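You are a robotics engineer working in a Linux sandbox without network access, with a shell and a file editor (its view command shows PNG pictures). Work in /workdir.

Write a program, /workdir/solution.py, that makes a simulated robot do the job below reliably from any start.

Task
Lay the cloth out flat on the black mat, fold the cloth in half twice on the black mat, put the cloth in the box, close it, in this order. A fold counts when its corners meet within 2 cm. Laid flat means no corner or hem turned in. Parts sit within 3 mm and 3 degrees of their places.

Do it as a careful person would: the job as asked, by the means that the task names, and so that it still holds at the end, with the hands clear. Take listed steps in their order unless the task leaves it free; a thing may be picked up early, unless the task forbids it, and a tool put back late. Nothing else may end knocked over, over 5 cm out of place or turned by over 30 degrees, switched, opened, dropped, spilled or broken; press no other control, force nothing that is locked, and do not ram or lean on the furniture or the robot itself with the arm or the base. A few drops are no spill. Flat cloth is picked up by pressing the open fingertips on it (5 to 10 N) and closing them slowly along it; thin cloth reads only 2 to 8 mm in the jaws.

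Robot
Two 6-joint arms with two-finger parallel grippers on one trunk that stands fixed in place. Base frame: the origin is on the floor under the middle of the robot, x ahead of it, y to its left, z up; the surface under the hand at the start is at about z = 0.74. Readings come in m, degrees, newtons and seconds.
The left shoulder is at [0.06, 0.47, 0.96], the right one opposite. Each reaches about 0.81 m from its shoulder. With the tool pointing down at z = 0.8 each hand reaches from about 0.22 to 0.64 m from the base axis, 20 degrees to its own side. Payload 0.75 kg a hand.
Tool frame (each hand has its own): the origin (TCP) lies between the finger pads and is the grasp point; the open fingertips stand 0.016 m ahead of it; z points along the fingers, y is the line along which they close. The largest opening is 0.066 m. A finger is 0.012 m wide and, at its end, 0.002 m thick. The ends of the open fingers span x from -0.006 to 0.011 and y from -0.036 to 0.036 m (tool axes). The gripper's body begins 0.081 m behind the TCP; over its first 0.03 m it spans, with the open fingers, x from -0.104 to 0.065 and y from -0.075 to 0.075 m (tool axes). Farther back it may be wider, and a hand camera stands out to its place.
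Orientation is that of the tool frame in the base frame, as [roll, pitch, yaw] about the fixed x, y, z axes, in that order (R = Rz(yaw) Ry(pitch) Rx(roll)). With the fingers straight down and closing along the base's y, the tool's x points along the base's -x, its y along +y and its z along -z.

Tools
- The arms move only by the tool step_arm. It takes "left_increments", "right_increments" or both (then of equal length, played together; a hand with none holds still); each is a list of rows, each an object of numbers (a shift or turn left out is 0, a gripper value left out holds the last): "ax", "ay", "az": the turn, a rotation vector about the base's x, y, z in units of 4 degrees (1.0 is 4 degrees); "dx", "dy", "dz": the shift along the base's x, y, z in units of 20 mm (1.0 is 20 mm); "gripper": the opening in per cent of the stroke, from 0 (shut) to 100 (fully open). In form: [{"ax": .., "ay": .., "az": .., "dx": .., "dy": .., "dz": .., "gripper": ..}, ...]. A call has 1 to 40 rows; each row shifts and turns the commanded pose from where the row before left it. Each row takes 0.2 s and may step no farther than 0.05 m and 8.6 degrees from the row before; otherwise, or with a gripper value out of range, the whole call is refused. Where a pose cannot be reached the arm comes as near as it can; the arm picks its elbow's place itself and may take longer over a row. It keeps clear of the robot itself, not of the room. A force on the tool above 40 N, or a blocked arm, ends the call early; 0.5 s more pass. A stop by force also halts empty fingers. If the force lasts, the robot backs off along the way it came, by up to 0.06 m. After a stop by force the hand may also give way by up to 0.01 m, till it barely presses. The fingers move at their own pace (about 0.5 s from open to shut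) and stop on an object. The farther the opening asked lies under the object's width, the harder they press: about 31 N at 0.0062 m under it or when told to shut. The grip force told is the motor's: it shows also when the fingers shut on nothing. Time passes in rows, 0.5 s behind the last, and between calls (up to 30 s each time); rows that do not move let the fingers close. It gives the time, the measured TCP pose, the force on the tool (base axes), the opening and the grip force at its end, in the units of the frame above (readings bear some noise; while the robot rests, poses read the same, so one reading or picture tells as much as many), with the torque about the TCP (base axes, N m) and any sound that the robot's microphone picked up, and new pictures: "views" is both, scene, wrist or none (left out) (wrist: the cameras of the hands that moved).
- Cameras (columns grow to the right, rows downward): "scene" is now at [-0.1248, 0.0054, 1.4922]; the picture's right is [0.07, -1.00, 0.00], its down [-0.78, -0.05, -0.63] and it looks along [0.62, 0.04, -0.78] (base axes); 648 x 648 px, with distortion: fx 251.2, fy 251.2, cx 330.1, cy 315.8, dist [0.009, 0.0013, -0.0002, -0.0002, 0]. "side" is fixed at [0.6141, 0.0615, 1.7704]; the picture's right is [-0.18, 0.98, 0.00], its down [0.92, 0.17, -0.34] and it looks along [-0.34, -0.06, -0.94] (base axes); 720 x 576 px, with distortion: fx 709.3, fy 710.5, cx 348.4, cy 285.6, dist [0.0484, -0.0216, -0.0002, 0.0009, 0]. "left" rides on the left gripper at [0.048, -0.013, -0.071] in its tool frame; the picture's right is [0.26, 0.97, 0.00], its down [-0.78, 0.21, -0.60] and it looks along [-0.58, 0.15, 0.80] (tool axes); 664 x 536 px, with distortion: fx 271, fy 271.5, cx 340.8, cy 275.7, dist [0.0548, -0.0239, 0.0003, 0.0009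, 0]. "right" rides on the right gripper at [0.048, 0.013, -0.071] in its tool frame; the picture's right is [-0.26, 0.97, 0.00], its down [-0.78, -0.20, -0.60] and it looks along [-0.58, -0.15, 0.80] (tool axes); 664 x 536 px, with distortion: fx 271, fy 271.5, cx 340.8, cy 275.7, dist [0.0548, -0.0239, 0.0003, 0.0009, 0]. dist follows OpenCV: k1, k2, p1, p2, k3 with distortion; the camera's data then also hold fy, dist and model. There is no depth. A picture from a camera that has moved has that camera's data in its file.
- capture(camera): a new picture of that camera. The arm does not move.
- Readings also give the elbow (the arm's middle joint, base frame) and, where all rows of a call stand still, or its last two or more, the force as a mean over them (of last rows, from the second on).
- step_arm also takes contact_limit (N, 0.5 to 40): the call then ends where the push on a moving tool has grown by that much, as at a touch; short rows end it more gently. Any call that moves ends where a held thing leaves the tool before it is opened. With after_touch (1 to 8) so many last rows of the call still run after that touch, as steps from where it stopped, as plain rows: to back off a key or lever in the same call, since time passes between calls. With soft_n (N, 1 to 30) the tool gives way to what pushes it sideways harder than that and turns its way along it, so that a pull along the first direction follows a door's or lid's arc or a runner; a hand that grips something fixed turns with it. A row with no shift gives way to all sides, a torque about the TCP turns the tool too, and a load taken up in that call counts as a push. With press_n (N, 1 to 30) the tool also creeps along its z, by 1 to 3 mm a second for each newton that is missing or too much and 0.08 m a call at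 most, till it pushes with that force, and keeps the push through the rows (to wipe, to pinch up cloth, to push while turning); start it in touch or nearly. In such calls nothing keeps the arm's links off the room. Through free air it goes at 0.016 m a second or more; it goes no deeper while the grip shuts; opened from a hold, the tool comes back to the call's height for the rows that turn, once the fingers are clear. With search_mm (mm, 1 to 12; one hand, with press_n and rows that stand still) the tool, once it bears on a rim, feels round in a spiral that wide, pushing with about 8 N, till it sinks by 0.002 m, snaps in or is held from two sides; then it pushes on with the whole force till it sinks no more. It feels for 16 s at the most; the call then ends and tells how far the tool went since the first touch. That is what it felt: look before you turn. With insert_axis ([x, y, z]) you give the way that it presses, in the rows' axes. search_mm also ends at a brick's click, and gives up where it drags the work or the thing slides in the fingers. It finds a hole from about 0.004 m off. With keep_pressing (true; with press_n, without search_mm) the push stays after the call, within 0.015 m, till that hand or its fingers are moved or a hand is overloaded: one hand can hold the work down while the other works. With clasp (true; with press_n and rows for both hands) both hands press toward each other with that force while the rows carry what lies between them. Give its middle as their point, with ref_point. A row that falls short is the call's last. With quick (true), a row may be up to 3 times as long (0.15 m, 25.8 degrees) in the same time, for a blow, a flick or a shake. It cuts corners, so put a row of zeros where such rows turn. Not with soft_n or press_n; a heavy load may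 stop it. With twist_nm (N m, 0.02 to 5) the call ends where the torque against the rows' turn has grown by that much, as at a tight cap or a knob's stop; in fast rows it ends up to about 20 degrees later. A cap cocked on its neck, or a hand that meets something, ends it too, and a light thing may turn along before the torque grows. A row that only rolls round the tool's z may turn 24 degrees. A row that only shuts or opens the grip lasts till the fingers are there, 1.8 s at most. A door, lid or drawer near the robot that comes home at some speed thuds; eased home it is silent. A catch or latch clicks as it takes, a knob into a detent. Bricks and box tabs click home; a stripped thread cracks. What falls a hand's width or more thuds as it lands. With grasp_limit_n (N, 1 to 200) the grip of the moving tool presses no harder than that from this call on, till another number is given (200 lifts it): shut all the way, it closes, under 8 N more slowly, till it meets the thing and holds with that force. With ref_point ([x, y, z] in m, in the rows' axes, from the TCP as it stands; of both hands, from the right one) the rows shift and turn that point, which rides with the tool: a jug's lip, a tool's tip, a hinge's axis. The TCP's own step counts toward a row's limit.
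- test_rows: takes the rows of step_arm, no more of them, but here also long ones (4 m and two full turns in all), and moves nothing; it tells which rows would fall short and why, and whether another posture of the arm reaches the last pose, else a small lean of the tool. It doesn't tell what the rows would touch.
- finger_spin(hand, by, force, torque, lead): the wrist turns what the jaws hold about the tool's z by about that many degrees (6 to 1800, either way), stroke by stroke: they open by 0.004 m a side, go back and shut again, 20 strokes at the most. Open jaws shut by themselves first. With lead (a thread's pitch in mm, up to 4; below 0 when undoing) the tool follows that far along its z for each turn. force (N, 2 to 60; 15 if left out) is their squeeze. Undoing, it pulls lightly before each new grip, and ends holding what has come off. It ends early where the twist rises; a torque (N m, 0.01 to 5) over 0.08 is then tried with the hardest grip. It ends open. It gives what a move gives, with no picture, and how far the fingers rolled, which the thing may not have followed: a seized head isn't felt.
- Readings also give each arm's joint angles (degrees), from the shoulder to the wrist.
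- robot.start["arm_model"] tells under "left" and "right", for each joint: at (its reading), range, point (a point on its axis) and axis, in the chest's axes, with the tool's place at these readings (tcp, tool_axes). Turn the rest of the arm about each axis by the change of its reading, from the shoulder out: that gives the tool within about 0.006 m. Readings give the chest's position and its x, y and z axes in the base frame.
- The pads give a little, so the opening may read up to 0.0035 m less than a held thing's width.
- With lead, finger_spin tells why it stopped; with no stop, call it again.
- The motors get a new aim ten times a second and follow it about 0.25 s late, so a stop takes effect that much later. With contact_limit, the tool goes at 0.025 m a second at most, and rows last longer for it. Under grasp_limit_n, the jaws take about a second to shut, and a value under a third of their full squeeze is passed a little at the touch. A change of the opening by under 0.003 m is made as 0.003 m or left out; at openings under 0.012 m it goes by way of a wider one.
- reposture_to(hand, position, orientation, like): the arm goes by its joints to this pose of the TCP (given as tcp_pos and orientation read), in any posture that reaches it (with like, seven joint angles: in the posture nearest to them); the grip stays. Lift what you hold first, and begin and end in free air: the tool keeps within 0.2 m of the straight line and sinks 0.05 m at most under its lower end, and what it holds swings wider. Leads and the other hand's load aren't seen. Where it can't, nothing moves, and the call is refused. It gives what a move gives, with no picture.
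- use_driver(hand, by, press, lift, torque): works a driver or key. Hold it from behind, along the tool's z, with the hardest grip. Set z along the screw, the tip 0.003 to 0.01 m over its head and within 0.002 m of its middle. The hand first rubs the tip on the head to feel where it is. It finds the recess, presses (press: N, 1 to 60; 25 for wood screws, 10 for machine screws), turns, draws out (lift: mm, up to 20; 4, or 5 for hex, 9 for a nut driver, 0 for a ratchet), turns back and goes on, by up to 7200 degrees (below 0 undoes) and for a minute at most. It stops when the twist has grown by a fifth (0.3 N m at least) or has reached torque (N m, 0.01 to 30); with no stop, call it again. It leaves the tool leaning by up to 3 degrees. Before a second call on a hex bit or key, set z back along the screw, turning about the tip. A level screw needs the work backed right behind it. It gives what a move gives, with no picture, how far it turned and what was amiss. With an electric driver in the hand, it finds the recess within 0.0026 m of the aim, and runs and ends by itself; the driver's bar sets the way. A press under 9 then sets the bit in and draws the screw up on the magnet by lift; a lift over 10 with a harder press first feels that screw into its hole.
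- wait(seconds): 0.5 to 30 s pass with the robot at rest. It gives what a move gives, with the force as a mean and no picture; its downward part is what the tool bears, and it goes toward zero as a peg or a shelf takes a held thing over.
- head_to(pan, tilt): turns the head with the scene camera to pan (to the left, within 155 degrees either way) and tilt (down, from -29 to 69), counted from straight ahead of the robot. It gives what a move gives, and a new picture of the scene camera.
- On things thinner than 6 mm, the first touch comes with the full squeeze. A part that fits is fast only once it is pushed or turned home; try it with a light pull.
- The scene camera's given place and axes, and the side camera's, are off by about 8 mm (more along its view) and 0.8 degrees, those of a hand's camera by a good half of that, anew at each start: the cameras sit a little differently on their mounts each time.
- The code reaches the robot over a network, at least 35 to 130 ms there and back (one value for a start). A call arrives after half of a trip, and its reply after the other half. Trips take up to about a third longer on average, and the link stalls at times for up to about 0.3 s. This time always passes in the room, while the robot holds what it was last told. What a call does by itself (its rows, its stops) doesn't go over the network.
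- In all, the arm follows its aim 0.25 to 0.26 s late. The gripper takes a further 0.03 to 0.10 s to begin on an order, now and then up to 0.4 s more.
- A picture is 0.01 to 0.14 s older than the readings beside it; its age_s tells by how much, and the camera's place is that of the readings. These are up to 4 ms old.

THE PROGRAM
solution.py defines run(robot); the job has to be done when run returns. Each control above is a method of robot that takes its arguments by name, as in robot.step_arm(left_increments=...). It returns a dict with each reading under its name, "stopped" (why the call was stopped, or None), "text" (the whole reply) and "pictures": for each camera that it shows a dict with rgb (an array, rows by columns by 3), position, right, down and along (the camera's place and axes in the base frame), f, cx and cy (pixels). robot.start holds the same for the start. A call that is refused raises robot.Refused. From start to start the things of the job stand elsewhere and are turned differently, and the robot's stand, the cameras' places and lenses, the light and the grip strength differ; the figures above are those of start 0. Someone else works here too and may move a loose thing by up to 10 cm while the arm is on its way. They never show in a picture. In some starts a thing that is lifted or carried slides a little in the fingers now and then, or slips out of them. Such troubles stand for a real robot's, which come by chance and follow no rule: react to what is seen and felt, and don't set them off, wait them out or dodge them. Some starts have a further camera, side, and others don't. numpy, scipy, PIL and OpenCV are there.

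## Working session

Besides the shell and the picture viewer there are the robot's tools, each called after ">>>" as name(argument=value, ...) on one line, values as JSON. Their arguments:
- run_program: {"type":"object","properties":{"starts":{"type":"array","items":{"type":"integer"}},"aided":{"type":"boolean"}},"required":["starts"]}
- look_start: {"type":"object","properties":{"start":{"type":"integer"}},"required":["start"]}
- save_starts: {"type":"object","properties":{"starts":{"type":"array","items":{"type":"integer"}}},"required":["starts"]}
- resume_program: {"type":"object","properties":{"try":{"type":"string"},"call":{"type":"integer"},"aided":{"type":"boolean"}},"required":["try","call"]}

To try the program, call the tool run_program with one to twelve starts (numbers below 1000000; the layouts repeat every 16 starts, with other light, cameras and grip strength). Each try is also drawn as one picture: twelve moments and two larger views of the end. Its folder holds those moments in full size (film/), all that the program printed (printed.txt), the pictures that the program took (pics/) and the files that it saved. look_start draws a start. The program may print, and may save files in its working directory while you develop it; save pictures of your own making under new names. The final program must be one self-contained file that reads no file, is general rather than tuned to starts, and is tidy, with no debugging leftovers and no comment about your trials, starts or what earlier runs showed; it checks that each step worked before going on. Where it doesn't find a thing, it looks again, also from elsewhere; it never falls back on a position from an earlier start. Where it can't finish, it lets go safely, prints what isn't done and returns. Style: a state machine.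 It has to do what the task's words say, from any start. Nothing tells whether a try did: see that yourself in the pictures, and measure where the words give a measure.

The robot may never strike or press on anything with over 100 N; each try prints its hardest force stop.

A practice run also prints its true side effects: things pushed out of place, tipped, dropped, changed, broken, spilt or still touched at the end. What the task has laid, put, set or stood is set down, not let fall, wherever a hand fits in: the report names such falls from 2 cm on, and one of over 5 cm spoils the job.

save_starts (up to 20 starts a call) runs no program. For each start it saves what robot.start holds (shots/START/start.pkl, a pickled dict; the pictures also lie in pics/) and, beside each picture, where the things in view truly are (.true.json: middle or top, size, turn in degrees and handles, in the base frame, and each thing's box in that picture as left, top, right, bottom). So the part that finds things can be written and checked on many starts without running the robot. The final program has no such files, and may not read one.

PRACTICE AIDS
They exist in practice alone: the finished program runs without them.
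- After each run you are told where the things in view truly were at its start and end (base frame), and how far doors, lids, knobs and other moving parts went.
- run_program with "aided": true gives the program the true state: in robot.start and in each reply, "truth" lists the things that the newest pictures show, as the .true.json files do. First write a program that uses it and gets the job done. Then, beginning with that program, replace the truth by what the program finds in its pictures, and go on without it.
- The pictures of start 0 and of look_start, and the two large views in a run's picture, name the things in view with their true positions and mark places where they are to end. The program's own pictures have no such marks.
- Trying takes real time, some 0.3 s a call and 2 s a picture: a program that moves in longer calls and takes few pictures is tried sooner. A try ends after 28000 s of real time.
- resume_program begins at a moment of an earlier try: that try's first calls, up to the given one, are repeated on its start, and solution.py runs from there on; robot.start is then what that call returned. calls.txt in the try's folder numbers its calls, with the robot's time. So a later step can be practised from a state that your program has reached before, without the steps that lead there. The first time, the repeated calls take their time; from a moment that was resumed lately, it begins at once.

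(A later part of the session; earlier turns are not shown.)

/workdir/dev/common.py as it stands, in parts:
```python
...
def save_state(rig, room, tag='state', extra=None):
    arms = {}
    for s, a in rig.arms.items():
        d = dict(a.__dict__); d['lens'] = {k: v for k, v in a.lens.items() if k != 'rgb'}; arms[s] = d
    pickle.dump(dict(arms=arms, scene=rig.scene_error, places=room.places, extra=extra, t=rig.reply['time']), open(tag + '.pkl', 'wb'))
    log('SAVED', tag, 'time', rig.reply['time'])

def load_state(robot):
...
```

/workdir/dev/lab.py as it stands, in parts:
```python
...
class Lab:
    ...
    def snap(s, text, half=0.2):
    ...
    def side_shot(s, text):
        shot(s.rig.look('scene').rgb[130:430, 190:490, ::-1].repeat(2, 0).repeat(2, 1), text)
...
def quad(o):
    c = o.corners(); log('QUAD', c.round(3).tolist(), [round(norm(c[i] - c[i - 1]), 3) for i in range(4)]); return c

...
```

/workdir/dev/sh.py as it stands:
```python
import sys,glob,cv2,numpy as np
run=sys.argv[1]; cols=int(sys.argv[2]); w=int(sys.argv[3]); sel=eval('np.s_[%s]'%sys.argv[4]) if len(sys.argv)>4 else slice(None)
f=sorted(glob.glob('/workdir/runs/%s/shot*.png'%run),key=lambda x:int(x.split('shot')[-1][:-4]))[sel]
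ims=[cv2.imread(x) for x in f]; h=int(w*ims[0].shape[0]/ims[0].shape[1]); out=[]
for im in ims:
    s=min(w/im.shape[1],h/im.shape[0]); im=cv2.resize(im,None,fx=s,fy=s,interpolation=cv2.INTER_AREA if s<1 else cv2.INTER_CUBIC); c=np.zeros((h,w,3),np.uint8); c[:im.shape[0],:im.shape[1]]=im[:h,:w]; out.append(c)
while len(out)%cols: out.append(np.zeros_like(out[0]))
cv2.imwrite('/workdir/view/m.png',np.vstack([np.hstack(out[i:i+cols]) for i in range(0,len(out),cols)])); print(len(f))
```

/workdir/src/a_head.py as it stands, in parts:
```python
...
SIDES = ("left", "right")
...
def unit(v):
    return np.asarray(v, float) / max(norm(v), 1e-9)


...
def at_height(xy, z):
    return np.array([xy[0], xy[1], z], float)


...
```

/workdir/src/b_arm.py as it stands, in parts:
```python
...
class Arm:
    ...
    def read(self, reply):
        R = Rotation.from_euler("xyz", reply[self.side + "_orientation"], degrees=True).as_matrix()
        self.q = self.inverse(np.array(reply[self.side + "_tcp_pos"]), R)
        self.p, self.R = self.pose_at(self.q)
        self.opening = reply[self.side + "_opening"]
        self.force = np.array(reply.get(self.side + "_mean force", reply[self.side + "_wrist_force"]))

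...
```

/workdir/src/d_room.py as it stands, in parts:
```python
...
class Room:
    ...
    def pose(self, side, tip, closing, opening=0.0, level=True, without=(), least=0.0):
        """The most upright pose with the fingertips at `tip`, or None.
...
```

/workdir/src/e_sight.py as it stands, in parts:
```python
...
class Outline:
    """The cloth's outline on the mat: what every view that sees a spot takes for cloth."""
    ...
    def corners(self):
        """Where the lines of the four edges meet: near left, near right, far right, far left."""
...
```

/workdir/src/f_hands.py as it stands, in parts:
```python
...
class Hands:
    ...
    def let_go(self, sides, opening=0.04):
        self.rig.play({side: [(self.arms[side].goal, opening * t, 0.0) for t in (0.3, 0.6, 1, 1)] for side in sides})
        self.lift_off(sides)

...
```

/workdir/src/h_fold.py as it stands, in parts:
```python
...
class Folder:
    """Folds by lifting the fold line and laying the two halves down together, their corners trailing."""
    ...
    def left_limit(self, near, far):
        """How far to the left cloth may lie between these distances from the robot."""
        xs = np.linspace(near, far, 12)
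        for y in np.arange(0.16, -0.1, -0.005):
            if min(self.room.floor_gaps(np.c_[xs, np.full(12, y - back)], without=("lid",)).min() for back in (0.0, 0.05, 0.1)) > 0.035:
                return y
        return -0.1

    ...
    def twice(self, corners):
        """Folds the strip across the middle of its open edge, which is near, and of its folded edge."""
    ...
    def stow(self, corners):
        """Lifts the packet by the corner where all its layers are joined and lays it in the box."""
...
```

```bash
cd /workdir && cat src/e_sight.py src/f_hands.py src/h_fold.py
```

```text
# ---------------------------------------------------------------- the cloth in pictures

def yellowness(view):
    """Above zero on the cloth, below zero elsewhere."""
    if not hasattr(view, "yellow"):
        red, green, blue = cv2.GaussianBlur(balanced(view), (0, 0), 0.7).transpose(2, 0, 1)
        strength = red - blue - 0.25 * red - 0.28
        hue = 8.0 * (green - blue - 0.6 * (red - blue))
        view.yellow = np.clip(np.minimum(strength, hue), -0.5, 0.5)
    return view.yellow


class Outline:
    """The cloth's outline on the mat: what every view that sees a spot takes for cloth."""
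    CELL = 0.002
    ORIGIN = np.array([0.14, -0.64])
    SHAPE = (360, 630)

    def __init__(self, views, height=0.002):
        cells = np.indices(self.SHAPE).reshape(2, -1).T
        points = np.c_[self.ORIGIN + cells * self.CELL, np.full(len(cells), TABLE + height)]
        score = np.full(len(cells), np.inf)
        for view in views:
            values, seen = sample(view, yellowness(view), points)
            score = np.where(seen, np.minimum(score, values), score)
        self.seen = np.isfinite(score).reshape(self.SHAPE)
        mask = ndimage.binary_closing(self.seen & (score.reshape(self.SHAPE) > 0), iterations=1)
        labels, count = ndimage.label(mask)
        self.mask = ndimage.binary_fill_holes(labels == 1 + np.argmax(np.bincount(labels.ravel(), minlength=2)[1:]))
        self.area = float(self.mask.sum()) * self.CELL ** 2
        self.points = self.ORIGIN + np.argwhere(self.mask) * self.CELL
        self.middle = self.points.mean(0) if self.area else None
        self.rim = self.trace_rim() if self.area else None

    def trace_rim(self):
        """The outline as points one cell apart, counter-clockwise."""
        rim = max(cv2.findContours(self.mask.astype(np.uint8), cv2.RETR_EXTERNAL, cv2.CHAIN_APPROX_NONE)[0], key=len)
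        rim = ndimage.gaussian_filter1d(self.ORIGIN + rim[:, 0, ::-1] * self.CELL, 1.0, axis=0, mode="wrap")
        closed = np.vstack([rim, rim[:1]])
        way = np.r_[0, np.cumsum(np.linalg.norm(np.diff(closed, axis=0), axis=1))]
        steps = np.arange(0, max(way[-1], self.CELL), self.CELL)
        rim = np.c_[np.interp(steps, way, closed[:, 0]), np.interp(steps, way, closed[:, 1])]
        return rim if (rim[:, 0] * np.roll(rim[:, 1], -1) - rim[:, 1] * np.roll(rim[:, 0], -1)).sum() > 0 else rim[::-1]

    def angles(self, span):
        """The inner angle at each rim point between the points `span` before and behind it."""
        k = round(span / self.CELL)
        ahead, back = np.roll(self.rim, -k, axis=0) - self.rim, np.roll(self.rim, k, axis=0) - self.rim
        start = np.degrees(np.arctan2(ahead[:, 1], ahead[:, 0]))
        angle = (np.degrees(np.arctan2(back[:, 1], back[:, 0])) - start) % 360
        return angle, start + angle / 2

    def tips(self):
        """Places where the outline sticks out, each with how little it looks like a free corner."""
        (fine, _), (middle, inward), (wide, _) = self.angles(0.010), self.angles(0.026), self.angles(0.046)
        sharp = 0.6 * fine + 0.4 * middle
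        found = []
        for i in np.flatnonzero((sharp == ndimage.minimum_filter1d(sharp, 25, mode="wrap")) & (middle < 150)):
            bow = 0.0
            for way in (1, -1):
                side = self.rim[(i + way * np.arange(2, 24)) % len(self.rim)]
                bow += np.abs((side - side[0]) @ across(unit(side[-1] - side[0]))).max()
            doubt = abs(middle[i] - 88) / 25 + abs(wide[i] - 85) / 30 + max(0.0, fine[i] - 105) / 15 + bow / 0.008
            found.append(Tip(i, self.rim[i], -direction(inward[i]), doubt))
        return sorted(found, key=lambda tip: tip.doubt)

    def corners(self):
        """Where the lines of the four edges meet: near left, near right, far right, far left."""
        corners = cv2.boxPoints(cv2.minAreaRect(self.points.astype(np.float32))).astype(float)
        for reach in (0.03, 0.012, 0.006):
            lines = []
            for a, b in zip(corners, np.roll(corners, -1, axis=0)):
                u = unit(b - a)
                share = (self.rim - a) @ u / max(norm(b - a), 1e-6)
                edge = self.rim[(np.abs(share - 0.5) < 0.35) & (np.abs((self.rim - a) @ across(u)) < reach)]
                line = cv2.fitLine(edge.astype(np.float32), cv2.DIST_HUBER, 0.002, 1e-4, 1e-4).ravel() if len(edge) > 5 else np.r_[u, a]
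                lines.append(line.astype(float) if abs(line[:2] @ u) > 0.9 else np.r_[u, a])
            corners = np.array([a[2:] + a[:2] * np.linalg.lstsq(np.c_[a[:2], -b[:2]], b[2:] - a[2:], rcond=None)[0][0]
                                for a, b in zip(np.roll(lines, 1, axis=0), lines)])
        if across(corners[1] - corners[0]) @ (corners[2] - corners[1]) < 0:
            corners = corners[::-1]
        return np.roll(corners, -int(np.argmin((corners + np.roll(corners, -1, axis=0))[:, 0])), axis=0)


class Tip:
    def __init__(self, index, point, outward, doubt):
        self.index, self.point, self.outward, self.doubt = index, point, outward, doubt


# ---------------------------------------------------------------- handling cloth

class Hands:
    """Pinches, carries, stretches and lays cloth."""
    PRESS = 7.0               # newtons on the mat during a pinch
    HELD = 0.0009             # least opening with cloth in the jaws

    def __init__(self, rig, room):
        self.rig, self.room, self.arms = rig, room, rig.arms
        self.closing = {}

    def pose(self, side):
        return self.arms[side].p.copy(), self.arms[side].R.copy()

    def tip(self, side):
        return tip_of(self.pose(side))

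    def holds(self, side):
        return self.HELD < self.arms[side].opening < 0.02

    def span(self):
        return norm(self.tip("left") - self.tip("right"))

    def touch_down(self, poses, force=PRESS, settle=True):
        """Sets the fingertips on what lies under them and presses."""
        if settle:
            self.rig.settle({side: raised(pose, 0.014) for side, pose in poses.items()}, within=0.0015, tries=2)
            self.rig.go({side: raised(pose, 0.002) for side, pose in poses.items()}, step=0.005, contact=True)
        for _ in range(5):
            heights = {side: self.arms[side].p[2] for side in poses}
            for side, (p, R) in poses.items():
                self.arms[side].goal = self.arms[side].q.copy()
            self.rig.play({side: [(self.arms[side].goal, None, force)] * 2 for side in poses}, contact=True)
            if max(heights[side] - self.arms[side].p[2] for side in poses) < 0.0012:
                break

    def rub(self, paths, force=PRESS):
        """Follows paths of (pose, opening) pressed on the mat; what the hands lag is added to their aim."""
        extra = {side: UP * (self.arms[side].p[2] - path[0][0][0][2]) for side, path in paths.items()}
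        length = len(next(iter(paths.values())))
        for first in range(1, length + 4, 4):
            parts = {side: path[first:first + 4] or path[-1:] * 2 for side, path in paths.items()}
            rows = {side: [(self.arms[side].joints_for(p + extra[side], R), opening, force) for (p, R), opening in part]
                    for side, part in parts.items()}
            for _ in range(4):
                if self.rig.play(rows, contact=True):
                    break
                rows = {side: part[-1:] * 2 for side, part in rows.items()}
            for side, part in parts.items():
                lag = extra[side][:2] + (part[-1][0][0] - self.arms[side].p)[:2]
                extra[side][:2] = lag * min(1.0, 0.02 / max(norm(lag), 1e-9))
            log('    rub', {k: ((p[-1][0][0] - self.arms[k].p) * 1000).round(1).tolist() + [self.arms[k].opening, round(self.arms[k].force[2])] for k, p in parts.items()})  #dev

    def approach(self, grips):
        self.rig.swing({grip.side: raised(grip.at(grip.opening), 0.10) for grip in grips}, max(grip.opening for grip in grips), rest=0)

    def pinch(self, grips, lift=0.03):
        """Takes the cloth with these grips and lifts it a little; True if every hand holds."""
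        self.closing.update({grip.side: grip.closing for grip in grips})
        self.approach(grips)
        self.rig.play({grip.side: [(self.arms[grip.side].goal, grip.opening, 0.0)] for grip in grips})
        self.touch_down({grip.side: grip.at(grip.opening) for grip in grips})
        self.rub({grip.side: [(grip.at(opening), opening) for opening in np.linspace(grip.opening, 0.0, 9)] for grip in grips})
        self.keep_going({grip.side: [raised(grip.at(0.0), lift)] for grip in grips}, step=0.01)
        log('  PINCH', {g.side: (self.arms[g.side].opening, round(lean_of(g.pose))) for g in grips})  #dev
        return all(self.holds(grip.side) for grip in grips)

    def keep_going(self, routes, **options):
        """Follows the routes, and takes them up again where a stop was only cloth shifting."""
        for _ in range(4):
            if self.rig.follow(routes, **options) or "left the tool" not in self.rig.stopped:
                break
            log('   stop', self.rig.stopped[:60], [self.arms[k].opening for k in routes])  #dev
            side = next(iter(routes))
            ends = np.array([pose[0] for pose in routes[side]])
            k = int(np.linalg.norm(ends - self.arms[side].p, axis=1).argmin())
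            if k + 1 < len(ends) and (self.arms[side].p - ends[k]) @ (ends[k + 1] - ends[k]) > 0:
                k += 1
            routes = {side: route[k:] for side, route in routes.items()}

    def carrying(self, side, point, without=()):
        """The pose in which this hand holds its cloth at a point, or None."""
        closing = self.closing[side]
        ahead = self.room.natural(side, point, None)
        for back in (0, 20, 40, 60, 90):
            pose = self.room.pose(side, np.asarray(point, float), closing - math.copysign(back, closing - ahead),
                                  level=False, without=without)
            if pose:
                return pose
        return None

    def carry(self, routes, step=0.022, without=(), **options):
        """Takes the fingertips along routes = {side: points}."""
        poses = {side: [self.carrying(side, point, without) for point in points] for side, points in routes.items()}
        if any(pose is None for route in poses.values() for pose in route):
            raise Trouble("the cloth's way is out of reach")
        self.keep_going(poses, step=step, **options)

    def abreast(self, y, span, way, **options):
        """Carries an edge of the cloth, square to the robot, through the points (x, z) of the way."""
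        self.carry({side: [(x, y + SIGN[side] * span / 2, z) for x, z in way] for side in SIDES}, **options)

    def square_up(self):
        """Notes that the held edge is to be turned square to the robot."""
        twist = wrap(90.0 - heading(self.tip("left") - self.tip("right")))
        for side in SIDES:
            self.closing[side] += twist

    def stretch(self, limit):
        """Moves the hands apart until the cloth holds them back; returns their distance."""
        poses = {side: self.arms[side].pose_at(self.arms[side].goal) for side in SIDES}
        along = unit(poses["left"][0] - poses["right"][0])
        lags, pulled = [], 0.0
        while self.span() < limit and pulled < 0.3 and all(map(self.holds, SIDES)):
            pulled += 0.016
            self.rig.go({side: (p + along * SIGN[side] * pulled / 2, R) for side, (p, R) in poses.items()}, contact=True)
            lags.append(pulled - self.span())
            if self.rig.stopped or lags[-1] - min(lags) > 0.008:
                break
        return self.span()

    def let_go(self, sides, opening=0.04):
        self.rig.play({side: [(self.arms[side].goal, opening * t, 0.0) for t in (0.3, 0.6, 1, 1)] for side in sides})
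        self.lift_off(sides)

    def lift_off(self, sides):
        routes = {side: [raised(self.pose(side), 0.03), raised(self.pose(side), 0.11)] for side in sides}
        self.keep_going(routes, step=0.02, rest=0)


# ---------------------------------------------------------------- folding

class Folder:
    """Folds by lifting the fold line and laying the two halves down together, their corners trailing."""
    NEAR = 0.285              # where the near edge of the cloth is laid
    HALF = CLOTH / 2

    def __init__(self, rig, room, hands):
        self.rig, self.room, self.hands = rig, room, hands

    def left_limit(self, near, far):
        """How far to the left cloth may lie between these distances from the robot."""
        xs = np.linspace(near, far, 12)
        for y in np.arange(0.16, -0.1, -0.005):
            if min(self.room.floor_gaps(np.c_[xs, np.full(12, y - back)], without=("lid",)).min() for back in (0.0, 0.05, 0.1)) > 0.035:
                return y
        return -0.1

    def once(self, corners):
        """Folds the flat cloth across the middle of its left and right hems."""
        hands = self.hands
        middles = {"left": (corners[0] + corners[3]) / 2, "right": (corners[1] + corners[2]) / 2}
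        line = unit(middles["left"] - middles["right"])
        grips = [self.room.grip(side, middles[side] - SIGN[side] * line * 0.012, across(line), 0.05) for side in SIDES]
        if not all(grips):
            raise Trouble("the hems are out of reach")
        if not hands.pinch(grips):
            return False
        span = hands.span()
        hands.square_up()
        end = self.NEAR + self.HALF - 0.006
        y = min(0.0, self.left_limit(0.22, end + 0.03) - self.HALF)
        hands.carry({side: [at_height(hands.tip(side), 0.86)] for side in SIDES}, step=0.015, rest=0)
        hands.abreast(y, span, [(end - 0.10, 0.92), (end - 0.19, 0.92)], step=0.015)
        JOB.truth('hang1')  #dev
        hands.abreast(y, span, [(end - 0.16, 0.875), (end - 0.04, 0.775), (end, 0.752)], step=0.015)
        hands.let_go(SIDES, 0.045)
        return True

    def twice(self, corners):
        """Folds the strip across the middle of its open edge, which is near, and of its folded edge."""
        hands, room = self.hands, self.room
        near, far = (corners[0] + corners[1]) / 2, (corners[2] + corners[3]) / 2
        line = unit(far - near)
        hems = room.grip("left", near, line, 0.044, bite=0.036, layers=2)
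        fold = room.grip("right", far - line * 0.006, across(line), 0.05)
        if not (hems and fold):
            raise Trouble("the folded cloth is out of reach")
        self.rig.park(["left"])
        if not hands.pinch([fold], lift=0.008):
            return False
        aside = [pose for _, pose in room.leanings("right", hands.tip("right"), fold.pose[1])
                 if min(room.apart({"right": pose, "left": raised(hems.at(opening), height)})
                        for opening, height in ((hems.opening, 0.05), (hems.opening, 0.0), (0.0, 0.0))) > 0.015]
        if not aside:
            raise Trouble("the hands have no room beside each other")
        hands.keep_going({"right": aside[:1]})
        if not hands.pinch([hems], lift=0.008):
            return False
        JOB.close_up('right', 'fold'); JOB.close_up('left', 'hems')  #dev
        tips = {"left": tip_of(hems.at(0.0)), "right": tip_of(fold.pose)}
        axes = {"left": hems.at(0.0)[1], "right": fold.pose[1]}
        middle = (tips["left"] + tips["right"]) / 2
        twist = wrap(90.0 - heading(tips["left"] - tips["right"]))
        y = min(-0.01, self.left_limit(0.26, 0.52) - 0.105)
        end = self.NEAR + 0.012
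        top, start = at_height(middle, 0.925), np.array([end + 0.19, y, 0.925])
        way = [(at_height(middle, 0.79), 0.0), (top, 0.0)] + [(top + (start - top) * t, twist * t) for t in (0.25, 0.5, 0.75, 1.0)]
        way += [(np.array([x, y, z]), twist) for x, z in ((end + 0.16, 0.878), (end + 0.04, 0.778), (end, 0.755))]
        route = [{side: hands.pose(side) for side in SIDES}]
        for point, angle in way:
            route.append(room.pair({side: point + rot_z(angle) @ ((tips[side] - middle) * [1, 1, 0]) for side in SIDES},
                                   {side: rot_z(angle) @ axes[side] for side in SIDES}, route[-1], steady="left"))
        log('  leans', [[round(lean_of(b[k])) for k in SIDES] for b in route], 'roll', [round(norm(turn_vector(b['left'][1] @ (rot_z(w[1]) @ axes['left']).T))) for b, w in zip(route[1:], way)])  #dev
        for part in (route[1:-3], route[-3:]):
            hands.keep_going({side: [poses[side] for poses in part] for side in SIDES}, step=0.015, twist=4.0, rest=3)
            JOB.truth('fold2 %s' % [self.rig.arms[k].opening for k in SIDES])  #dev
        hands.let_go(SIDES, 0.035)
        return True

    def stow(self, corners):
        """Lifts the packet by the corner where all its layers are joined and lays it in the box."""
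        hands, room = self.hands, self.room
        inward = unit(corners.mean(0) - corners[1])
        grip = room.grip("left", corners[1], inward, 0.05, bite=0.04, layers=4, leeway=15)
        if not grip:
            raise Trouble("the folded cloth is out of reach")
        self.rig.park(["right"])
        if not hands.pinch([grip]):
            return False
        JOB.close_up('left', 'C')  #dev
        length = self.HALF * math.sqrt(2) - 0.03
        box = room.places["box"]
        way = min((direction(box[2] + 45.0 + 90.0 * k) for k in range(4)), key=lambda way: way @ inward)
        top = TABLE + BOX_HEIGHT + length + 0.04
        tip = hands.tip("left")[:2]
        hands.carry({"left": [at_height(tip + inward * 0.03, 0.85), at_height(tip + inward * 0.08, top)]}, step=0.015)
        JOB.truth('hang %s' % self.rig.arms['left'].opening); JOB.side_shot('hang')  #dev
        hands.closing["left"] += wrap(heading(-way) - heading(inward))
        floor = TABLE + 0.004
        hands.carry({"left": [at_height(box[:2] - way * 0.085, top), at_height(box[:2] - way * 0.085, floor + length + 0.015)]}, step=0.015, rest=3)
        JOB.truth('over')  #dev
        hands.carry({"left": [at_height(box[:2] + way * s, floor + z) for s, z in ((-0.075, length - 0.02), (0.05, 0.045), (0.072, 0.018))]},
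                    step=0.012, without=("box",))
        hands.let_go(["left"], 0.016)
        return True
```

```bash
cd /workdir && cat dev/devhdr.py dev/common.py dev/lab.py dev/e16.py dev/mk.sh dev/mkr.sh
```

```text
import pickle, builtins, time as _time
np.set_printoptions(precision=4, suppress=True, linewidth=170)
LOG = open("log.txt", "w")
def log(*a): builtins.print(*a, file=LOG, flush=True)
def thing(r, n):
    t = [t for t in r.get('truth', []) if t['name'] == n]
    return t[0] if t else None

def survey(rig, room):
    rig.park(opening=0.0)
    rig.take(rig.robot.head_to(pan=0, tilt=45))
    scene = rig.look('scene')
    places = {k: fit_place([scene], k, search_block(scene, k), (8, 4))[0] for k in ('lid', 'box')}
    S = [(k, scene) for k in places]
    c = {k: at_height(p, 0.76) for k, p in places.items()}
    near = {'left': 'box', 'right': 'lid'}
    for d, lean, roll in ((0.42, 35, 0), (0.34, 20, 65), (0.30, -8, 40), (0.36, 5, -20), (0.33, 20, -70), (0.27, 10, 0)):
        poses = {}
        for s in SIDES:
            for l in range(lean, 60, 4):
                poses[s] = rig.viewpoint(s, c[near[s]], d, l, roll * SIGN[s])
                if rig.arms[s].margin(*poses[s]) > 2: break
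        rig.swing(poses, rest=2)
        S += [(near[s], rig.look(s)) for s in SIDES]
    for s in SIDES:
        rig.park()
        for d, roll in ((0.36, 0), (0.32, 50), (0.32, -50)):
            for l in range(0, 70, 3):
                pose = rig.viewpoint(s, c[near[OTHER[s]]], d, l, roll)
                if rig.arms[s].margin(*pose) > 2: break
            else: continue
            rig.swing({s: pose}, rest=2)
            S.append((near[OTHER[s]], rig.look(s)))
    rig.park()
    found, agrees = calibrate(rig, S, places)
    found['lid'][2] = handle_heading([rig.place_view(v) for k, v in S if k == 'lid' and v.name == 'right'], found['lid'])
    room.places = found
    log('survey', found, np.array(agrees) * 1)

def state_of(rig, room):
    return dict(arms={s: (a.offsets, a.mount, a.shift, a.given_mount, a.slack) for s, a in rig.arms.items()}, scene=rig.scene_error, places=room.places)

def restore(robot, st, start):
    robot.start = dict(start, **{k: v for k, v in robot.start.items() if k != 'pictures'})

def move_lid(rig, room, side, goal):
    lid = room.places['lid']
    closing = room.natural(side, lid, lid[2] + 90)
    grip = room.pose(side, at_height(lid, TABLE + 0.019), closing, 0.05, without=('lid',), level=False)
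    log('lid grip', grip and lean_of(grip))
    rig.swing({side: raised(grip, 0.10)}, opening=0.05)
    rig.go({side: raised(grip, 0.03)}); rig.settle({side: grip})
    a = rig.arms[side]
    rig.play({side: [(a.goal, 0.008, 0.0)] * 5})
    log('lid held', a.opening, rig.reply[side + '_grip_force'])
    twist = wrap(goal[2] - lid[2], 90)
    Z = rot_z(twist)
    put = (at_height(goal, 0) + Z @ (grip[0] - at_height(lid, 0)), Z @ grip[1])
    log('put margin', a.margin(*put))
    rig.follow({side: [raised(grip, 0.035), raised(put, 0.035)]}, step=0.02)
    log('carried', a.opening, (a.p - put[0]) * 1000)
    rig.go({side: put}, step=0.008)
    log('put', a.opening, (a.p - put[0]) * 1000, a.force)
    rig.play({side: [(a.goal, 0.05, 0.0)] * 4})
    rig.go({side: raised(put, 0.1)})
    room.places['lid'] = np.r_[goal[:2], lid[2] + twist]

def touch_down(rig, poses, force=7.0):
    rig.settle({s: raised(p, 0.012) for s, p in poses.items()}, within=0.002, tries=2)
    rig.go({s: raised(p, -0.001) for s, p in poses.items()}, step=0.005, contact=True)
    for _ in range(4):
        z = {s: rig.arms[s].p[2] for s in poses}
        for s in poses: rig.arms[s].goal = rig.arms[s].q.copy()
        rig.play({s: [(rig.arms[s].goal, None, force)] * 2 for s in poses}, contact=True)
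        dz = {s: z[s] - rig.arms[s].p[2] for s in poses}
        log('  touch', {s: (round(dz[s] * 1000, 1), ((rig.arms[s].p - poses[s][0]) * 1000).round(1), rig.arms[s].force) for s in poses})
        if max(dz.values()) < 0.0012: break

def pinch(rig, poses, opening, force=7.0, rows=10):
    rig.go({s: raised(p, 0.05) for s, p in poses.items()}, opening=opening)
    touch_down(rig, poses, force)
    rig.play({s: [(rig.arms[s].goal, o, force) for o in np.r_[np.linspace(opening, 0, rows + 1)[1:], 0, 0]] for s in poses}, contact=True)
    log('  pinched', {s: (rig.arms[s].opening, rig.reply[s + '_grip_force'], ((rig.arms[s].p - poses[s][0]) * 1000).round(1)) for s in poses})

def release(rig, sides, opening=0.04, up=0.08):
    rig.play({s: [(rig.arms[s].goal, o, 0.0) for o in np.r_[np.linspace(0.008, opening, 4), opening]] for s in sides})
    rig.go({s: raised(rig.arms[s].pose_at(rig.arms[s].goal), up) for s in sides}, step=0.015)

def cloth_truth(rig, cam='side'):
    r = rig.robot.capture(camera=cam); t = thing(r, 'cloth')
    log('truth t=%.0f' % r.get('time', -1), t and (t['own_corners'], t['lies_open'], t['top_z']))
    return t

def carry(rig, room, routes, closing, **k):
    R = {}
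    for s, pts in routes.items():
        R[s] = []
        for p in pts:
            pose = room.pose(s, np.asarray(p, float), closing[s], level=False)
            if pose is None: log('NO POSE', s, p); raise Trouble('pose')
            R[s].append(pose)
    ok = rig.follow(R, **k)
    log('  carried', ok, {s: (tip_of((rig.arms[s].p, rig.arms[s].R)).round(3), rig.arms[s].opening, round(lean_of(R[s][-1]))) for s in routes}, rig.stopped or '')
    return ok

def save_state(rig, room, tag='state', extra=None):
    arms = {}
    for s, a in rig.arms.items():
        d = dict(a.__dict__); d['lens'] = {k: v for k, v in a.lens.items() if k != 'rgb'}; arms[s] = d
    pickle.dump(dict(arms=arms, scene=rig.scene_error, places=room.places, extra=extra, t=rig.reply['time']), open(tag + '.pkl', 'wb'))
    log('SAVED', tag, 'time', rig.reply['time'])

def load_state(robot):
    import base64
    st = pickle.loads(base64.b64decode(STATE))
    rig = Rig.__new__(Rig); rig.robot = robot; rig.arms = {}; rig.scene_error = st['scene']; rig.stopped = None
    for s, d in st['arms'].items():
        a = Arm.__new__(Arm); a.__dict__.update(d); rig.arms[s] = a
    rig.take(robot.wait(seconds=0.5))
    room = Room(rig); room.places = st['places']
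    return rig, room, st['extra']

def yellow(view):
    im = balanced(view)
    return ((im[..., 0] - im[..., 2]) > 0.35 * im[..., 0] + 0.15) & (im[..., 1] > 0.72 * im[..., 0]) & view.free

def corner_dir(view, m, c):
    a = np.radians(np.arange(0, 360, 10)); d = np.c_[np.cos(a), np.sin(a)]
    v = np.mean([sample(view, m.astype(np.float32), np.c_[c[:2] + d * r, np.full(36, c[2])])[0] for r in (0.015, 0.025, 0.035)], axis=0)
    return v.mean(), unit(v @ d)

def gpose(room, s, g, h, opening, slack=(0, 15, -15, 30, -30, 45, -45, 60, -60, 90), least=0):
    for dh in slack:
        cl = room.natural(s, g, h + dh)
        pose = room.pose(s, at_height(g, TABLE), cl, opening, least=least)
        if pose: return pose, cl
    return None, None

def tips(rig): return {s: tip_of((a.p, a.R)) for s, a in rig.arms.items()}

def topview(view, centre, half=0.06, px=400, z=0.742):
    g = np.stack(np.meshgrid(np.linspace(half, -half, px), np.linspace(half, -half, px), indexing='ij'), -1).reshape(-1, 2) + np.asarray(centre)[:2]
    v, seen = sample(view, view.rgb, np.c_[g, np.full(len(g), z)])
    return (v * seen[:, None]).reshape(px, px, 3)[..., ::-1].astype(np.uint8).copy()

SHOTS = []
def shot(im, text=''):
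    im = im.copy(); cv2.putText(im, text, (4, 18), 0, 0.6, (0, 0, 255), 2); SHOTS.append(im); cv2.imwrite('shot%02d.png' % len(SHOTS), im)

def peek(rig, room, targets, dist=0.20):
    poses = {}
    for s, c in targets.items():
        for l in range(0, 60, 4):
            poses[s] = rig.viewpoint(s, at_height(c, TABLE), dist, l, 0)
            if rig.arms[s].margin(*poses[s]) > 2 and room.clearance(*poses[s]) > 0.01: break
    rig.swing(poses, rest=2)
    return {s: rig.look(s) for s in targets}

def corner_in(view, guess, outward):
    o = Outline([view]); p = o.points[np.linalg.norm(o.points - guess[:2], axis=1) < 0.05]
    return p[np.argmax(p @ outward)]

def pinch(rig, poses, opening, force=7.0, rows=8):
    rig.go({s: raised(p, 0.05) for s, p in poses.items()}, opening=opening)
    touch_down(rig, poses, force)
    ok = rig.play({s: [(rig.arms[s].goal, o, force) for o in np.r_[np.linspace(opening, 0, rows + 1)[1:], 0, 0]] for s in poses}, contact=True)
    if not ok:
        log('  STOPPED', rig.stopped, rig.reply['text'][:300])
        ok = rig.play({s: [(rig.arms[s].goal, 0.0, force)] * 3 for s in poses}, contact=True)
    log('  pinched', {s: (rig.arms[s].opening, rig.reply[s + '_grip_force'], ((rig.arms[s].p - poses[s][0]) * 1000).round(1)) for s in poses})

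def shut(rig, sides, opening, force=7.0):
    for _ in range(8):
        now = {s: min(opening, rig.arms[s].opening) for s in sides}
        n = max(1, math.ceil(max(now.values()) / 0.006))
        if rig.play({s: [(rig.arms[s].goal, o, force) for o in np.r_[np.linspace(now[s], 0, n + 1)[1:], 0, 0]] for s in sides}, contact=True): break
        log('   shut stopped', rig.stopped[:60], [rig.arms[s].opening for s in sides])

def pinch(rig, poses, opening, force=7.0):
    rig.go({s: raised(p, 0.04) for s, p in poses.items()}, opening=opening)
    touch_down(rig, poses, force)
    shut(rig, list(poses), opening, force)
    log('  pinched', {s: (rig.arms[s].opening, rig.reply[s + '_grip_force'], ((rig.arms[s].p - poses[s][0]) * 1000).round(1)) for s in poses})

def slide(rig, shifts, openings, force, n=10):
    """pressed on the mat, shift the hands while the jaws go from openings[0] to openings[1]"""
    base = {s: (rig.arms[s].p.copy(), rig.arms[s].R.copy()) for s in shifts}
    ts = list(np.arange(1, n + 1) / n) + [1.0]
    t0 = rig.reply['time']
    for _ in range(6):
        ok = rig.play({s: [(rig.arms[s].joints_for(base[s][0] + at_height(shifts[s] * t, 0), base[s][1]), None if openings is None else openings[0] + (openings[1] - openings[0]) * t, force) for t in ts] for s in shifts}, contact=True)
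        if ok: break
        log('   slide stopped', rig.stopped[:60])
        k = int(rig.stopped.split('row ')[1].split()[0].strip(':,')) if 'row ' in rig.stopped else 1
        ts = ts[min(k, len(ts) - 1):]
    log('  slid', {s: (((rig.arms[s].p - base[s][0]) * 1000).round(1), (shifts[s] * 1000).round(1), rig.arms[s].opening) for s in shifts})

def show_corners(rig, room, oc, pairs, text):
    for idx in pairs:
        V = peek(rig, room, {s: oc[i] for s, i in idx.items()})
        for s, i in idx.items(): shot(topview(V[s], oc[i]), '%s c%d' % (text, i))
def mosaic(views,c,half=0.21,px=420,z=0.743):
    g=np.stack(np.meshgrid(np.linspace(half,-half,px),np.linspace(half,-half,px),indexing='ij'),-1).reshape(-1,2)+c
    P=np.c_[g,np.full(len(g),z)]; best=np.full(len(g),1e9); out=np.zeros((len(g),3))
    for v in views:
        im=balanced(v); val,seen=sample(v,im,P); gain=2.9/np.median(im[yellowness(v)>0.3][:,0]) if (yellowness(v)>0.3).sum()>50 else 1
        cost=np.linalg.norm(P[:,:2]-v.C[:2],axis=1)+(5 if v.name=='scene' else 0); cost[~seen]=1e9
        k=cost<best; out[k]=val[k]*gain; best[k]=cost[k]
    return np.clip(out*72,0,255).reshape(px,px,3)[...,::-1].astype(np.uint8).copy(), lambda p:(int((half-(p[1]-c[1]))/(2*half)*px),int((half-(p[0]-c[0]))/(2*half)*px))

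class Lab:
    def __init__(s, rig, room):
        s.rig, s.room, s.h = rig, room, Hands(rig, room); s.n = 0
    def truth(s, text=''):
        for cam in ('side', 'scene'):
            try: t = thing(s.rig.robot.capture(camera=cam), 'cloth')
            except s.rig.robot.Refused: continue
            if t: break
        s.t = t; s.oc = oc = np.array(t['own_corners'])
        log('TRUTH', text, 't=%.0f' % s.rig.reply['time'], 'open', t['lies_open'], 'top', t['top_z'], t['own_corners'], 'sides', [round(norm(oc[i] - oc[i - 1]), 3) for i in range(4)], 'max', round(max(norm(a - b) for a in oc for b in oc), 3))
        return oc
    def view_pose(s, side, target, dist, roll=0, beside=None, least=0):
        for l in range(least, 70, 4):
            pose = s.rig.viewpoint(side, at_height(target, TABLE), dist, l, roll)
            if s.rig.arms[side].margin(*pose) > 2 and s.room.clearance(*pose) > 0.02 and pose[0][1] * SIGN[side] > (beside if beside is not None else -9): return pose
        return None
    def snap(s, text, half=0.2):
        rig = s.rig; rig.park(); oc = s.truth(text); c = np.array(s.t['centre'][:2])
        views = []
        for dx in ((-0.10, 0.06) if s.t['lies_open'] > 0.62 else (-0.03,)):
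            poses = {}
            for side in SIDES:
                t = c + [dx, 0.03 * SIGN[side]]
                poses[side] = s.view_pose(side, t, 0.42, heading(t - rig.arms[side].shoulder[:2]) * 0.8, beside=c[1] * SIGN[side] + 0.11)
            poses = {k: p for k, p in poses.items() if p}
            rig.swing(poses, rest=1); views += [rig.look(side) for side in poses]
        s.n += 1
        pickle.dump(dict(views=[{k: v for k, v in w.__dict__.items() if k not in ('relative', 'yellow')} for w in views], truth=s.t, places=s.room.places), open('snap%02d.pkl' % s.n, 'wb'))
        im, px = mosaic(views, c, half, 480)
        for i, p in enumerate(oc): cv2.circle(im, px(p), 2, (0, 0, 255), -1); cv2.putText(im, str(i), (px(p)[0] + 4 + 9 * (i % 2), px(p)[1] + 12 * (i // 2)), 0, 0.45, (255, 255, 255), 1)
        shot(im, '%s %.2f' % (text, s.t['lies_open'])); s.views = views
        return oc
    def side_shot(s, text):
        shot(s.rig.look('scene').rgb[130:430, 190:490, ::-1].repeat(2, 0).repeat(2, 1), text)
    def ordered(s):
        """near-left, near-right, far-right, far-left"""
        oc = s.oc[:, :2]
        k = int(np.argmin([(oc[i] + oc[i - 1])[0] for i in range(4)])); idx = [(k - 1) % 4, k, (k + 1) % 4, (k + 2) % 4]
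        if oc[idx[0], 1] < oc[idx[1], 1]: idx = [idx[1], idx[0], idx[3], idx[2]]
        return oc[idx]
    def lane(s, span):
        return min(0.0, square(s.room.places['box'], BOX_HALF)[:, 1].min() - 0.075 - span / 2)
    def upright(s, side, tip, opening=0.0):
        return s.room.pose(side, np.asarray(tip, float), s.h.closing[side], opening) or s.h.carrying(side, tip)

def quad(o):
    c = o.corners(); log('QUAD', c.round(3).tolist(), [round(norm(c[i] - c[i - 1]), 3) for i in range(4)]); return c

def _cu(s, side, text):
    v = s.rig.look(side); u = v.project(s.h.tip(side))[0].astype(int)
    shot(cv2.resize(v.rgb[u[1] - 150:u[1] + 150, u[0] - 150:u[0] + 150, ::-1], None, fx=1.5, fy=1.5), text)
Lab.close_up = _cu
def run(robot):
    global JOB
    rig, room, _ = load_state(robot); JOB = L = Lab(rig, room); F = Folder(rig, room, L.h); L.snap('begin')
    F.once(quad(Outline(L.views))); L.snap('fold1'); save_state(rig, room, 'f1')
    F.twice(quad(Outline(L.views))); L.snap('fold2', 0.13); save_state(rig, room, 'f2')
    F.stow(quad(Outline(L.views))); L.snap('box', 0.15)
#!/bin/bash
cd /workdir; cat src/[a-y]_*.py dev/devhdr.py dev/common.py "$@" > solution.py; python3 -m py_compile solution.py && echo built
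#!/bin/bash
# mkr.sh RUN TAG files...
cd /workdir; run=$1; tag=$2; shift; shift
python3 - <<P
import base64,pickle,re
b=open('runs/$run/$tag.pkl','rb').read(); t=pickle.loads(b)['t']
open('dev/_state.py','w').write('STATE=%r\n'%base64.b64encode(b).decode())
print('time',t)
for l in open('runs/$run/calls.txt'):
    if re.search(r'\b%s\b'%re.escape('%.1f'%t),l[:60]): print(l[:100].rstrip())
P
dev/mk.sh dev/_state.py "$@"
```

>>> resume_program(try="026_start7", call=253, aided=true)

```text
start 7: the program ran to its end; ended at 581 s after 91 calls; force stops 0; side effects: none; picture: runs/027_start7/film.png
truly, at the start (base frame, m): cloth middle [0.44, -0.002, 0.765], its own corners [[0.339, 0.046, 0.741], [0.424, -0.017, 0.741], [0.452, -0.08, 0.758], [0.436, 0.087, 0.741]], 22% lying open; black mat top [0.483, -0.02, 0.74], turned -90.0 degrees; box top [0.452, 0.231, 0.744], turned 157.0 degrees; cloth box middle [0.452, 0.231, 0.77], turned 157.0 degrees; box lid middle [0.443, -0.403, 0.759], turned -180.0 degrees
truly, at the end (base frame, m): cloth middle [0.428, 0.241, 0.758], its own corners [[0.542, 0.24, 0.745], [0.537, 0.23, 0.749], [0.448, 0.342, 0.751], [0.472, 0.324, 0.762]], 24% lying open; black mat top [0.483, -0.02, 0.74], turned -90.0 degrees; box top [0.452, 0.231, 0.744], turned 157.0 degrees; cloth box middle [0.452, 0.231, 0.77], turned 157.0 degrees; box lid middle [0.358, -0.471, 0.759], turned -180.0 degrees
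```

```bash
cd /workdir && dev/lg runs/027_start7/log.txt; python3 dev/sh.py 027_start7 4 440
```

```text
TRUTH begin t=432 open 1.0 top 0.755 [[0.583, 0.026, 0.749], [0.288, 0.015, 0.741], [0.281, -0.295, 0.741], [0.591, -0.28, 0.754]] sides [0.306, 0.295, 0.31, 0.311] max 0.441
QUAD [[0.27, 0.018], [0.282, -0.296], [0.595, -0.288], [0.587, 0.029]] [0.317, 0.314, 0.314, 0.318]
 rub {'left': [-0.1, 0.3, -2.5, 0.0262, 1], 'right': [-0.6, 0.2, -3.7, 0.0238, 3]}
 rub {'left': [-0.8, 0.2, -4.4, 0.0019, 0], 'right': [0.5, -0.1, -3.5, 0.0031, 8]}
 rub {'left': [-0.7, 0.0, -4.4, 0.0019, -2], 'right': [0.8, -0.2, -4.0, 0.0029, 1]}
 PINCH {'left': (0.0019, 3), 'right': (0.0029, 0)}
TRUTH hang1 t=466 open 0.12 top 0.936 [[0.27, 0.064, 0.786], [0.252, 0.062, 0.787], [0.243, -0.248, 0.778], [0.261, -0.242, 0.78]] sides [0.306, 0.018, 0.31, 0.019] max 0.313
TRUTH fold1 t=477 open 0.5 top 0.756 [[0.303, 0.069, 0.741], [0.298, 0.065, 0.741], [0.293, -0.25, 0.742], [0.294, -0.246, 0.741]] sides [0.315, 0.006, 0.315, 0.004] max 0.319
SAVED f1 time 479.8
QUAD [[0.29, 0.069], [0.29, -0.252], [0.446, -0.252], [0.452, 0.058]] [0.162, 0.321, 0.156, 0.31]
 rub {'right': [0.4, -0.8, -3.2, 0.0235, 10]}
 rub {'right': [-2.9, 4.6, -7.1, 0.0017, 8]}
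 rub {'right': [-3.2, 4.4, -6.8, 0.0017, 18]}
 PINCH {'right': (0.0017, 0)}
 rub {'left': [8.5, 0.7, 1.4, 0.0226, 10]}
 rub {'left': [7.8, 5.6, -0.2, 0.0077, 14]}
 rub {'left': [2.3, 3.6, -0.1, 0.007, 8]}
 PINCH {'left': (0.0024, 12)}
 leans [[17, 12], [17, 12], [17, 12], [17, 12], [17, 12], [22, 6], [29, 0], [19, 6], [17, 12], [17, 12]] roll [0, 0, 0, 0, 6, 20, 6, 0, 0]
TRUTH fold2 [0.0024, 0.0017] t=521 open 0.12 top 0.932 [[0.491, 0.034, 0.784], [0.49, 0.035, 0.807], [0.446, 0.008, 0.776], [0.472, 0.013, 0.777]] sides [0.029, 0.023, 0.06, 0.026] max 0.06
TRUTH fold2 [0.0024, 0.0017] t=526 open 0.25 top 0.771 [[0.447, 0.039, 0.741], [0.439, 0.036, 0.744], [0.407, 0.036, 0.743], [0.409, 0.034, 0.744]] sides [0.038, 0.009, 0.032, 0.003] max 0.04
TRUTH fold2 t=535 open 0.26 top 0.775 [[0.447, 0.039, 0.741], [0.44, 0.036, 0.744], [0.408, 0.036, 0.743], [0.41, 0.034, 0.744]] sides [0.037, 0.008, 0.032, 0.003] max 0.039
SAVED f2 time 538.1
QUAD [[0.282, 0.02], [0.305, -0.118], [0.462, -0.126], [0.453, 0.042]] [0.173, 0.14, 0.158, 0.169]
 rub {'left': [14.2, 8.9, 1.3, 0.0259, 12]}
 rub {'left': [3.1, 1.4, -1.4, 0.0038, 8]}
 rub {'left': [0.1, 0.0, -1.2, 0.0038, 8]}
 PINCH {'left': (0.0034, 15)}
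TRUTH hang 0.0031 t=559 open 0.1 top 1.062 [[0.371, -0.007, 0.863], [0.372, 0.001, 0.88], [0.337, -0.004, 0.875], [0.355, 0.014, 0.88]] sides [0.031, 0.019, 0.036, 0.026] max 0.036
TRUTH over t=566 open 0.1 top 0.986 [[0.534, 0.322, 0.797], [0.546, 0.324, 0.815], [0.49, 0.338, 0.812], [0.51, 0.341, 0.817]] sides [0.037, 0.022, 0.058, 0.021] max 0.058
TRUTH box t=577 open 0.24 top 0.79 [[0.542, 0.24, 0.745], [0.537, 0.23, 0.749], [0.448, 0.342, 0.751], [0.472, 0.324, 0.762]] sides [0.111, 0.012, 0.143, 0.032] max 0.143
8
```

View /workdir/view/m.png

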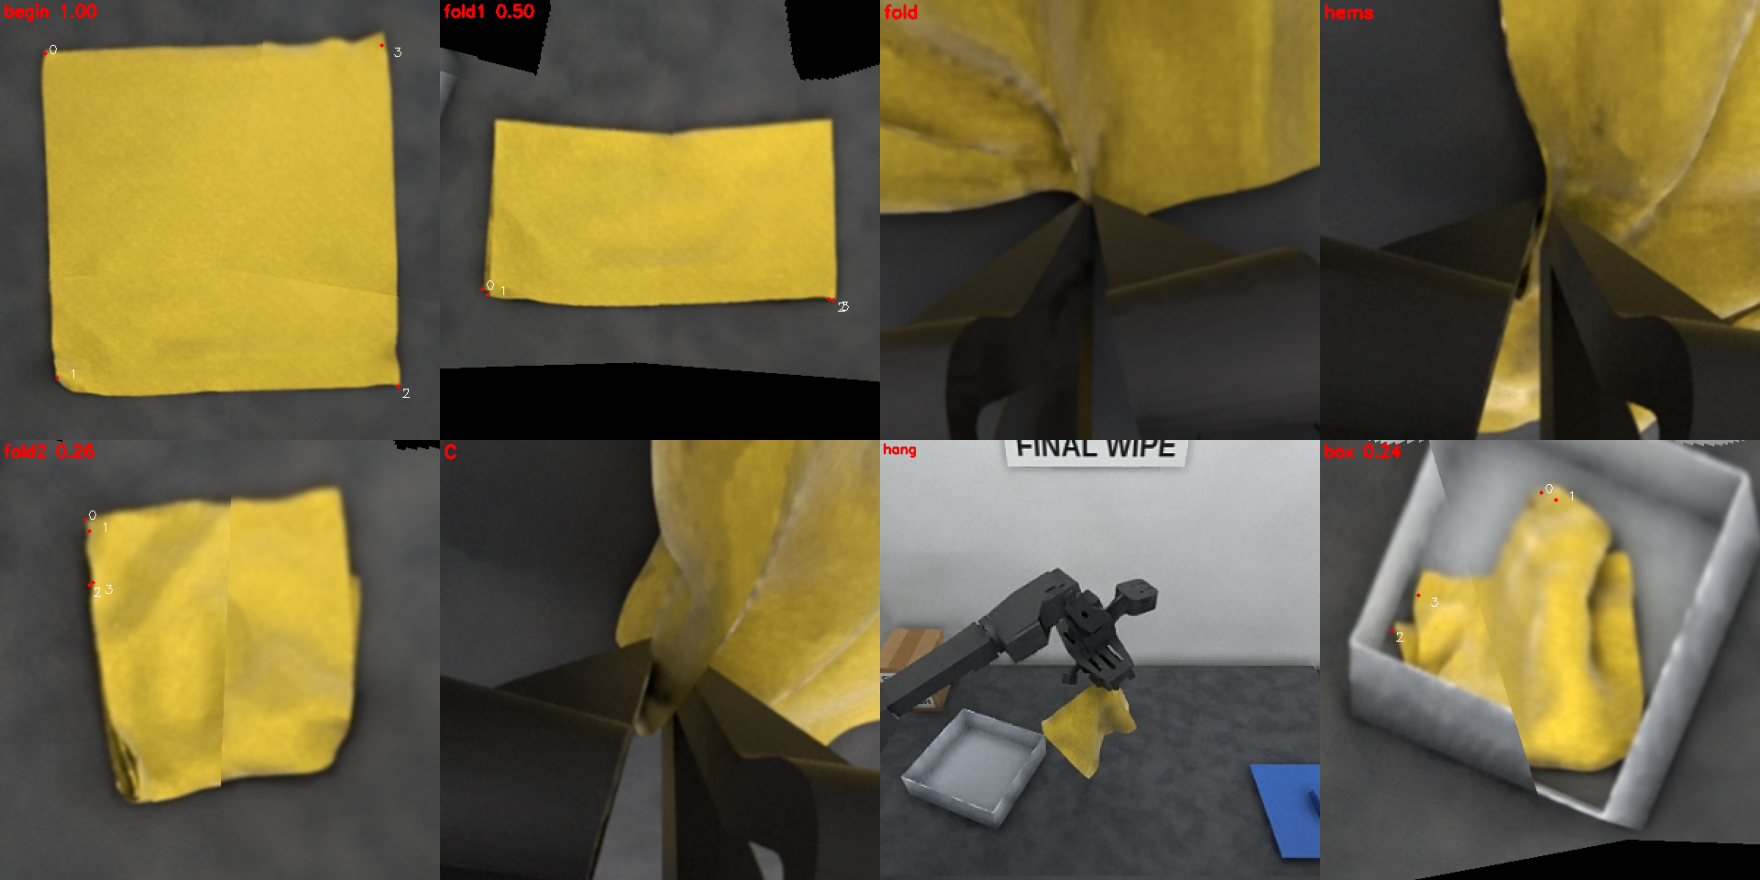

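```bash
cd /workdir && python3 - <<'E'
import re
s=open('src/h_fold.py').read()
a=s.index("        y = min(-0.01, self.left_limit(0.26, 0.52) - 0.105)")
b=s.index("        route = [{side: hands.pose(side) for side in SIDES}]")
s=s[:a]+'''        y = min(-0.01, self.left_limit(0.26, 0.56) - 0.105)
        end = 0.52
        top, start = at_height(middle, 0.915), np.array([0.28, y, 0.915])
        way = [(at_height(middle, 0.79), 0.0), (top, 0.0)] + [(top + (start - top) * t, twist * t) for t in (0.25, 0.5, 0.75, 1.0)]
        way += [(np.array([x, y, z]), twist) for x, z in ((0.29, 0.873), (0.39, 0.865), (end - 0.04, 0.778), (end, 0.755))]
'''+s[b:]
s=s.replace("for part in (route[1:-3], route[-3:]):","for part in (route[1:-4], route[-4:-3], route[-3:-2], route[-2:]):")
s=s.replace("for k in SIDES])  #dev\n        hands.let_go(SIDES, 0.035)","for k in SIDES]); JOB.side_shot('f2')  #dev\n        hands.let_go(SIDES, 0.035)")
s=s.replace('''        inward = unit(corners.mean(0) - corners[1])
        grip = room.grip("left", corners[1], inward, 0.05, bite=0.04, layers=4, leeway=15)''','''        inward = unit(corners.mean(0) - corners[0])
        grip = room.grip("left", corners[0], inward, 0.06, bite=0.05, layers=4, leeway=15)''')
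open('src/h_fold.py','w').write(s)
E
cat > dev/e17.py <<'E'
def run(robot):
    global JOB
    rig, room, _ = load_state(robot); JOB = L = Lab(rig, room); F = Folder(rig, room, L.h); L.snap('fold1')
    F.twice(quad(Outline(L.views))); L.snap('fold2', 0.13); save_state(rig, room, 'f2')
    F.stow(quad(Outline(L.views))); L.snap('box', 0.15)
E
dev/mkr.sh 027_start7 f1 dev/lab.py dev/e17.py; grep -n "479\.\|480\." runs/027_start7/calls.txt | cut -c1-100
```

```text
time 479.8
282 479.8 s step_arm
built
282:282 479.8 s step_arm
283:283 479.9 s capture
284:284 480.0 s capture
```

>>> resume_program(try="027_start7", call=284, aided=true)

```text
start 7: the program ran to its end; ended at 581 s after 66 calls; force stops 0; side effects: none; picture: runs/028_start7/film.png
truly, at the start (base frame, m): cloth middle [0.44, -0.002, 0.765], its own corners [[0.339, 0.046, 0.741], [0.424, -0.017, 0.741], [0.452, -0.08, 0.758], [0.436, 0.087, 0.741]], 22% lying open; black mat top [0.483, -0.02, 0.74], turned -90.0 degrees; box top [0.452, 0.231, 0.744], turned 157.0 degrees; cloth box middle [0.452, 0.231, 0.77], turned 157.0 degrees; box lid middle [0.443, -0.403, 0.759], turned -180.0 degrees
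truly, at the end (base frame, m): cloth middle [0.465, -0.046, 0.748], its own corners [[0.402, 0.037, 0.749], [0.43, 0.041, 0.752], [0.371, 0.007, 0.741], [0.398, 0.021, 0.741]], 25% lying open; black mat top [0.483, -0.02, 0.74], turned -90.0 degrees; box top [0.452, 0.231, 0.744], turned 157.0 degrees; cloth box middle [0.452, 0.231, 0.77], turned 157.0 degrees; box lid middle [0.358, -0.471, 0.759], turned -180.0 degrees
```

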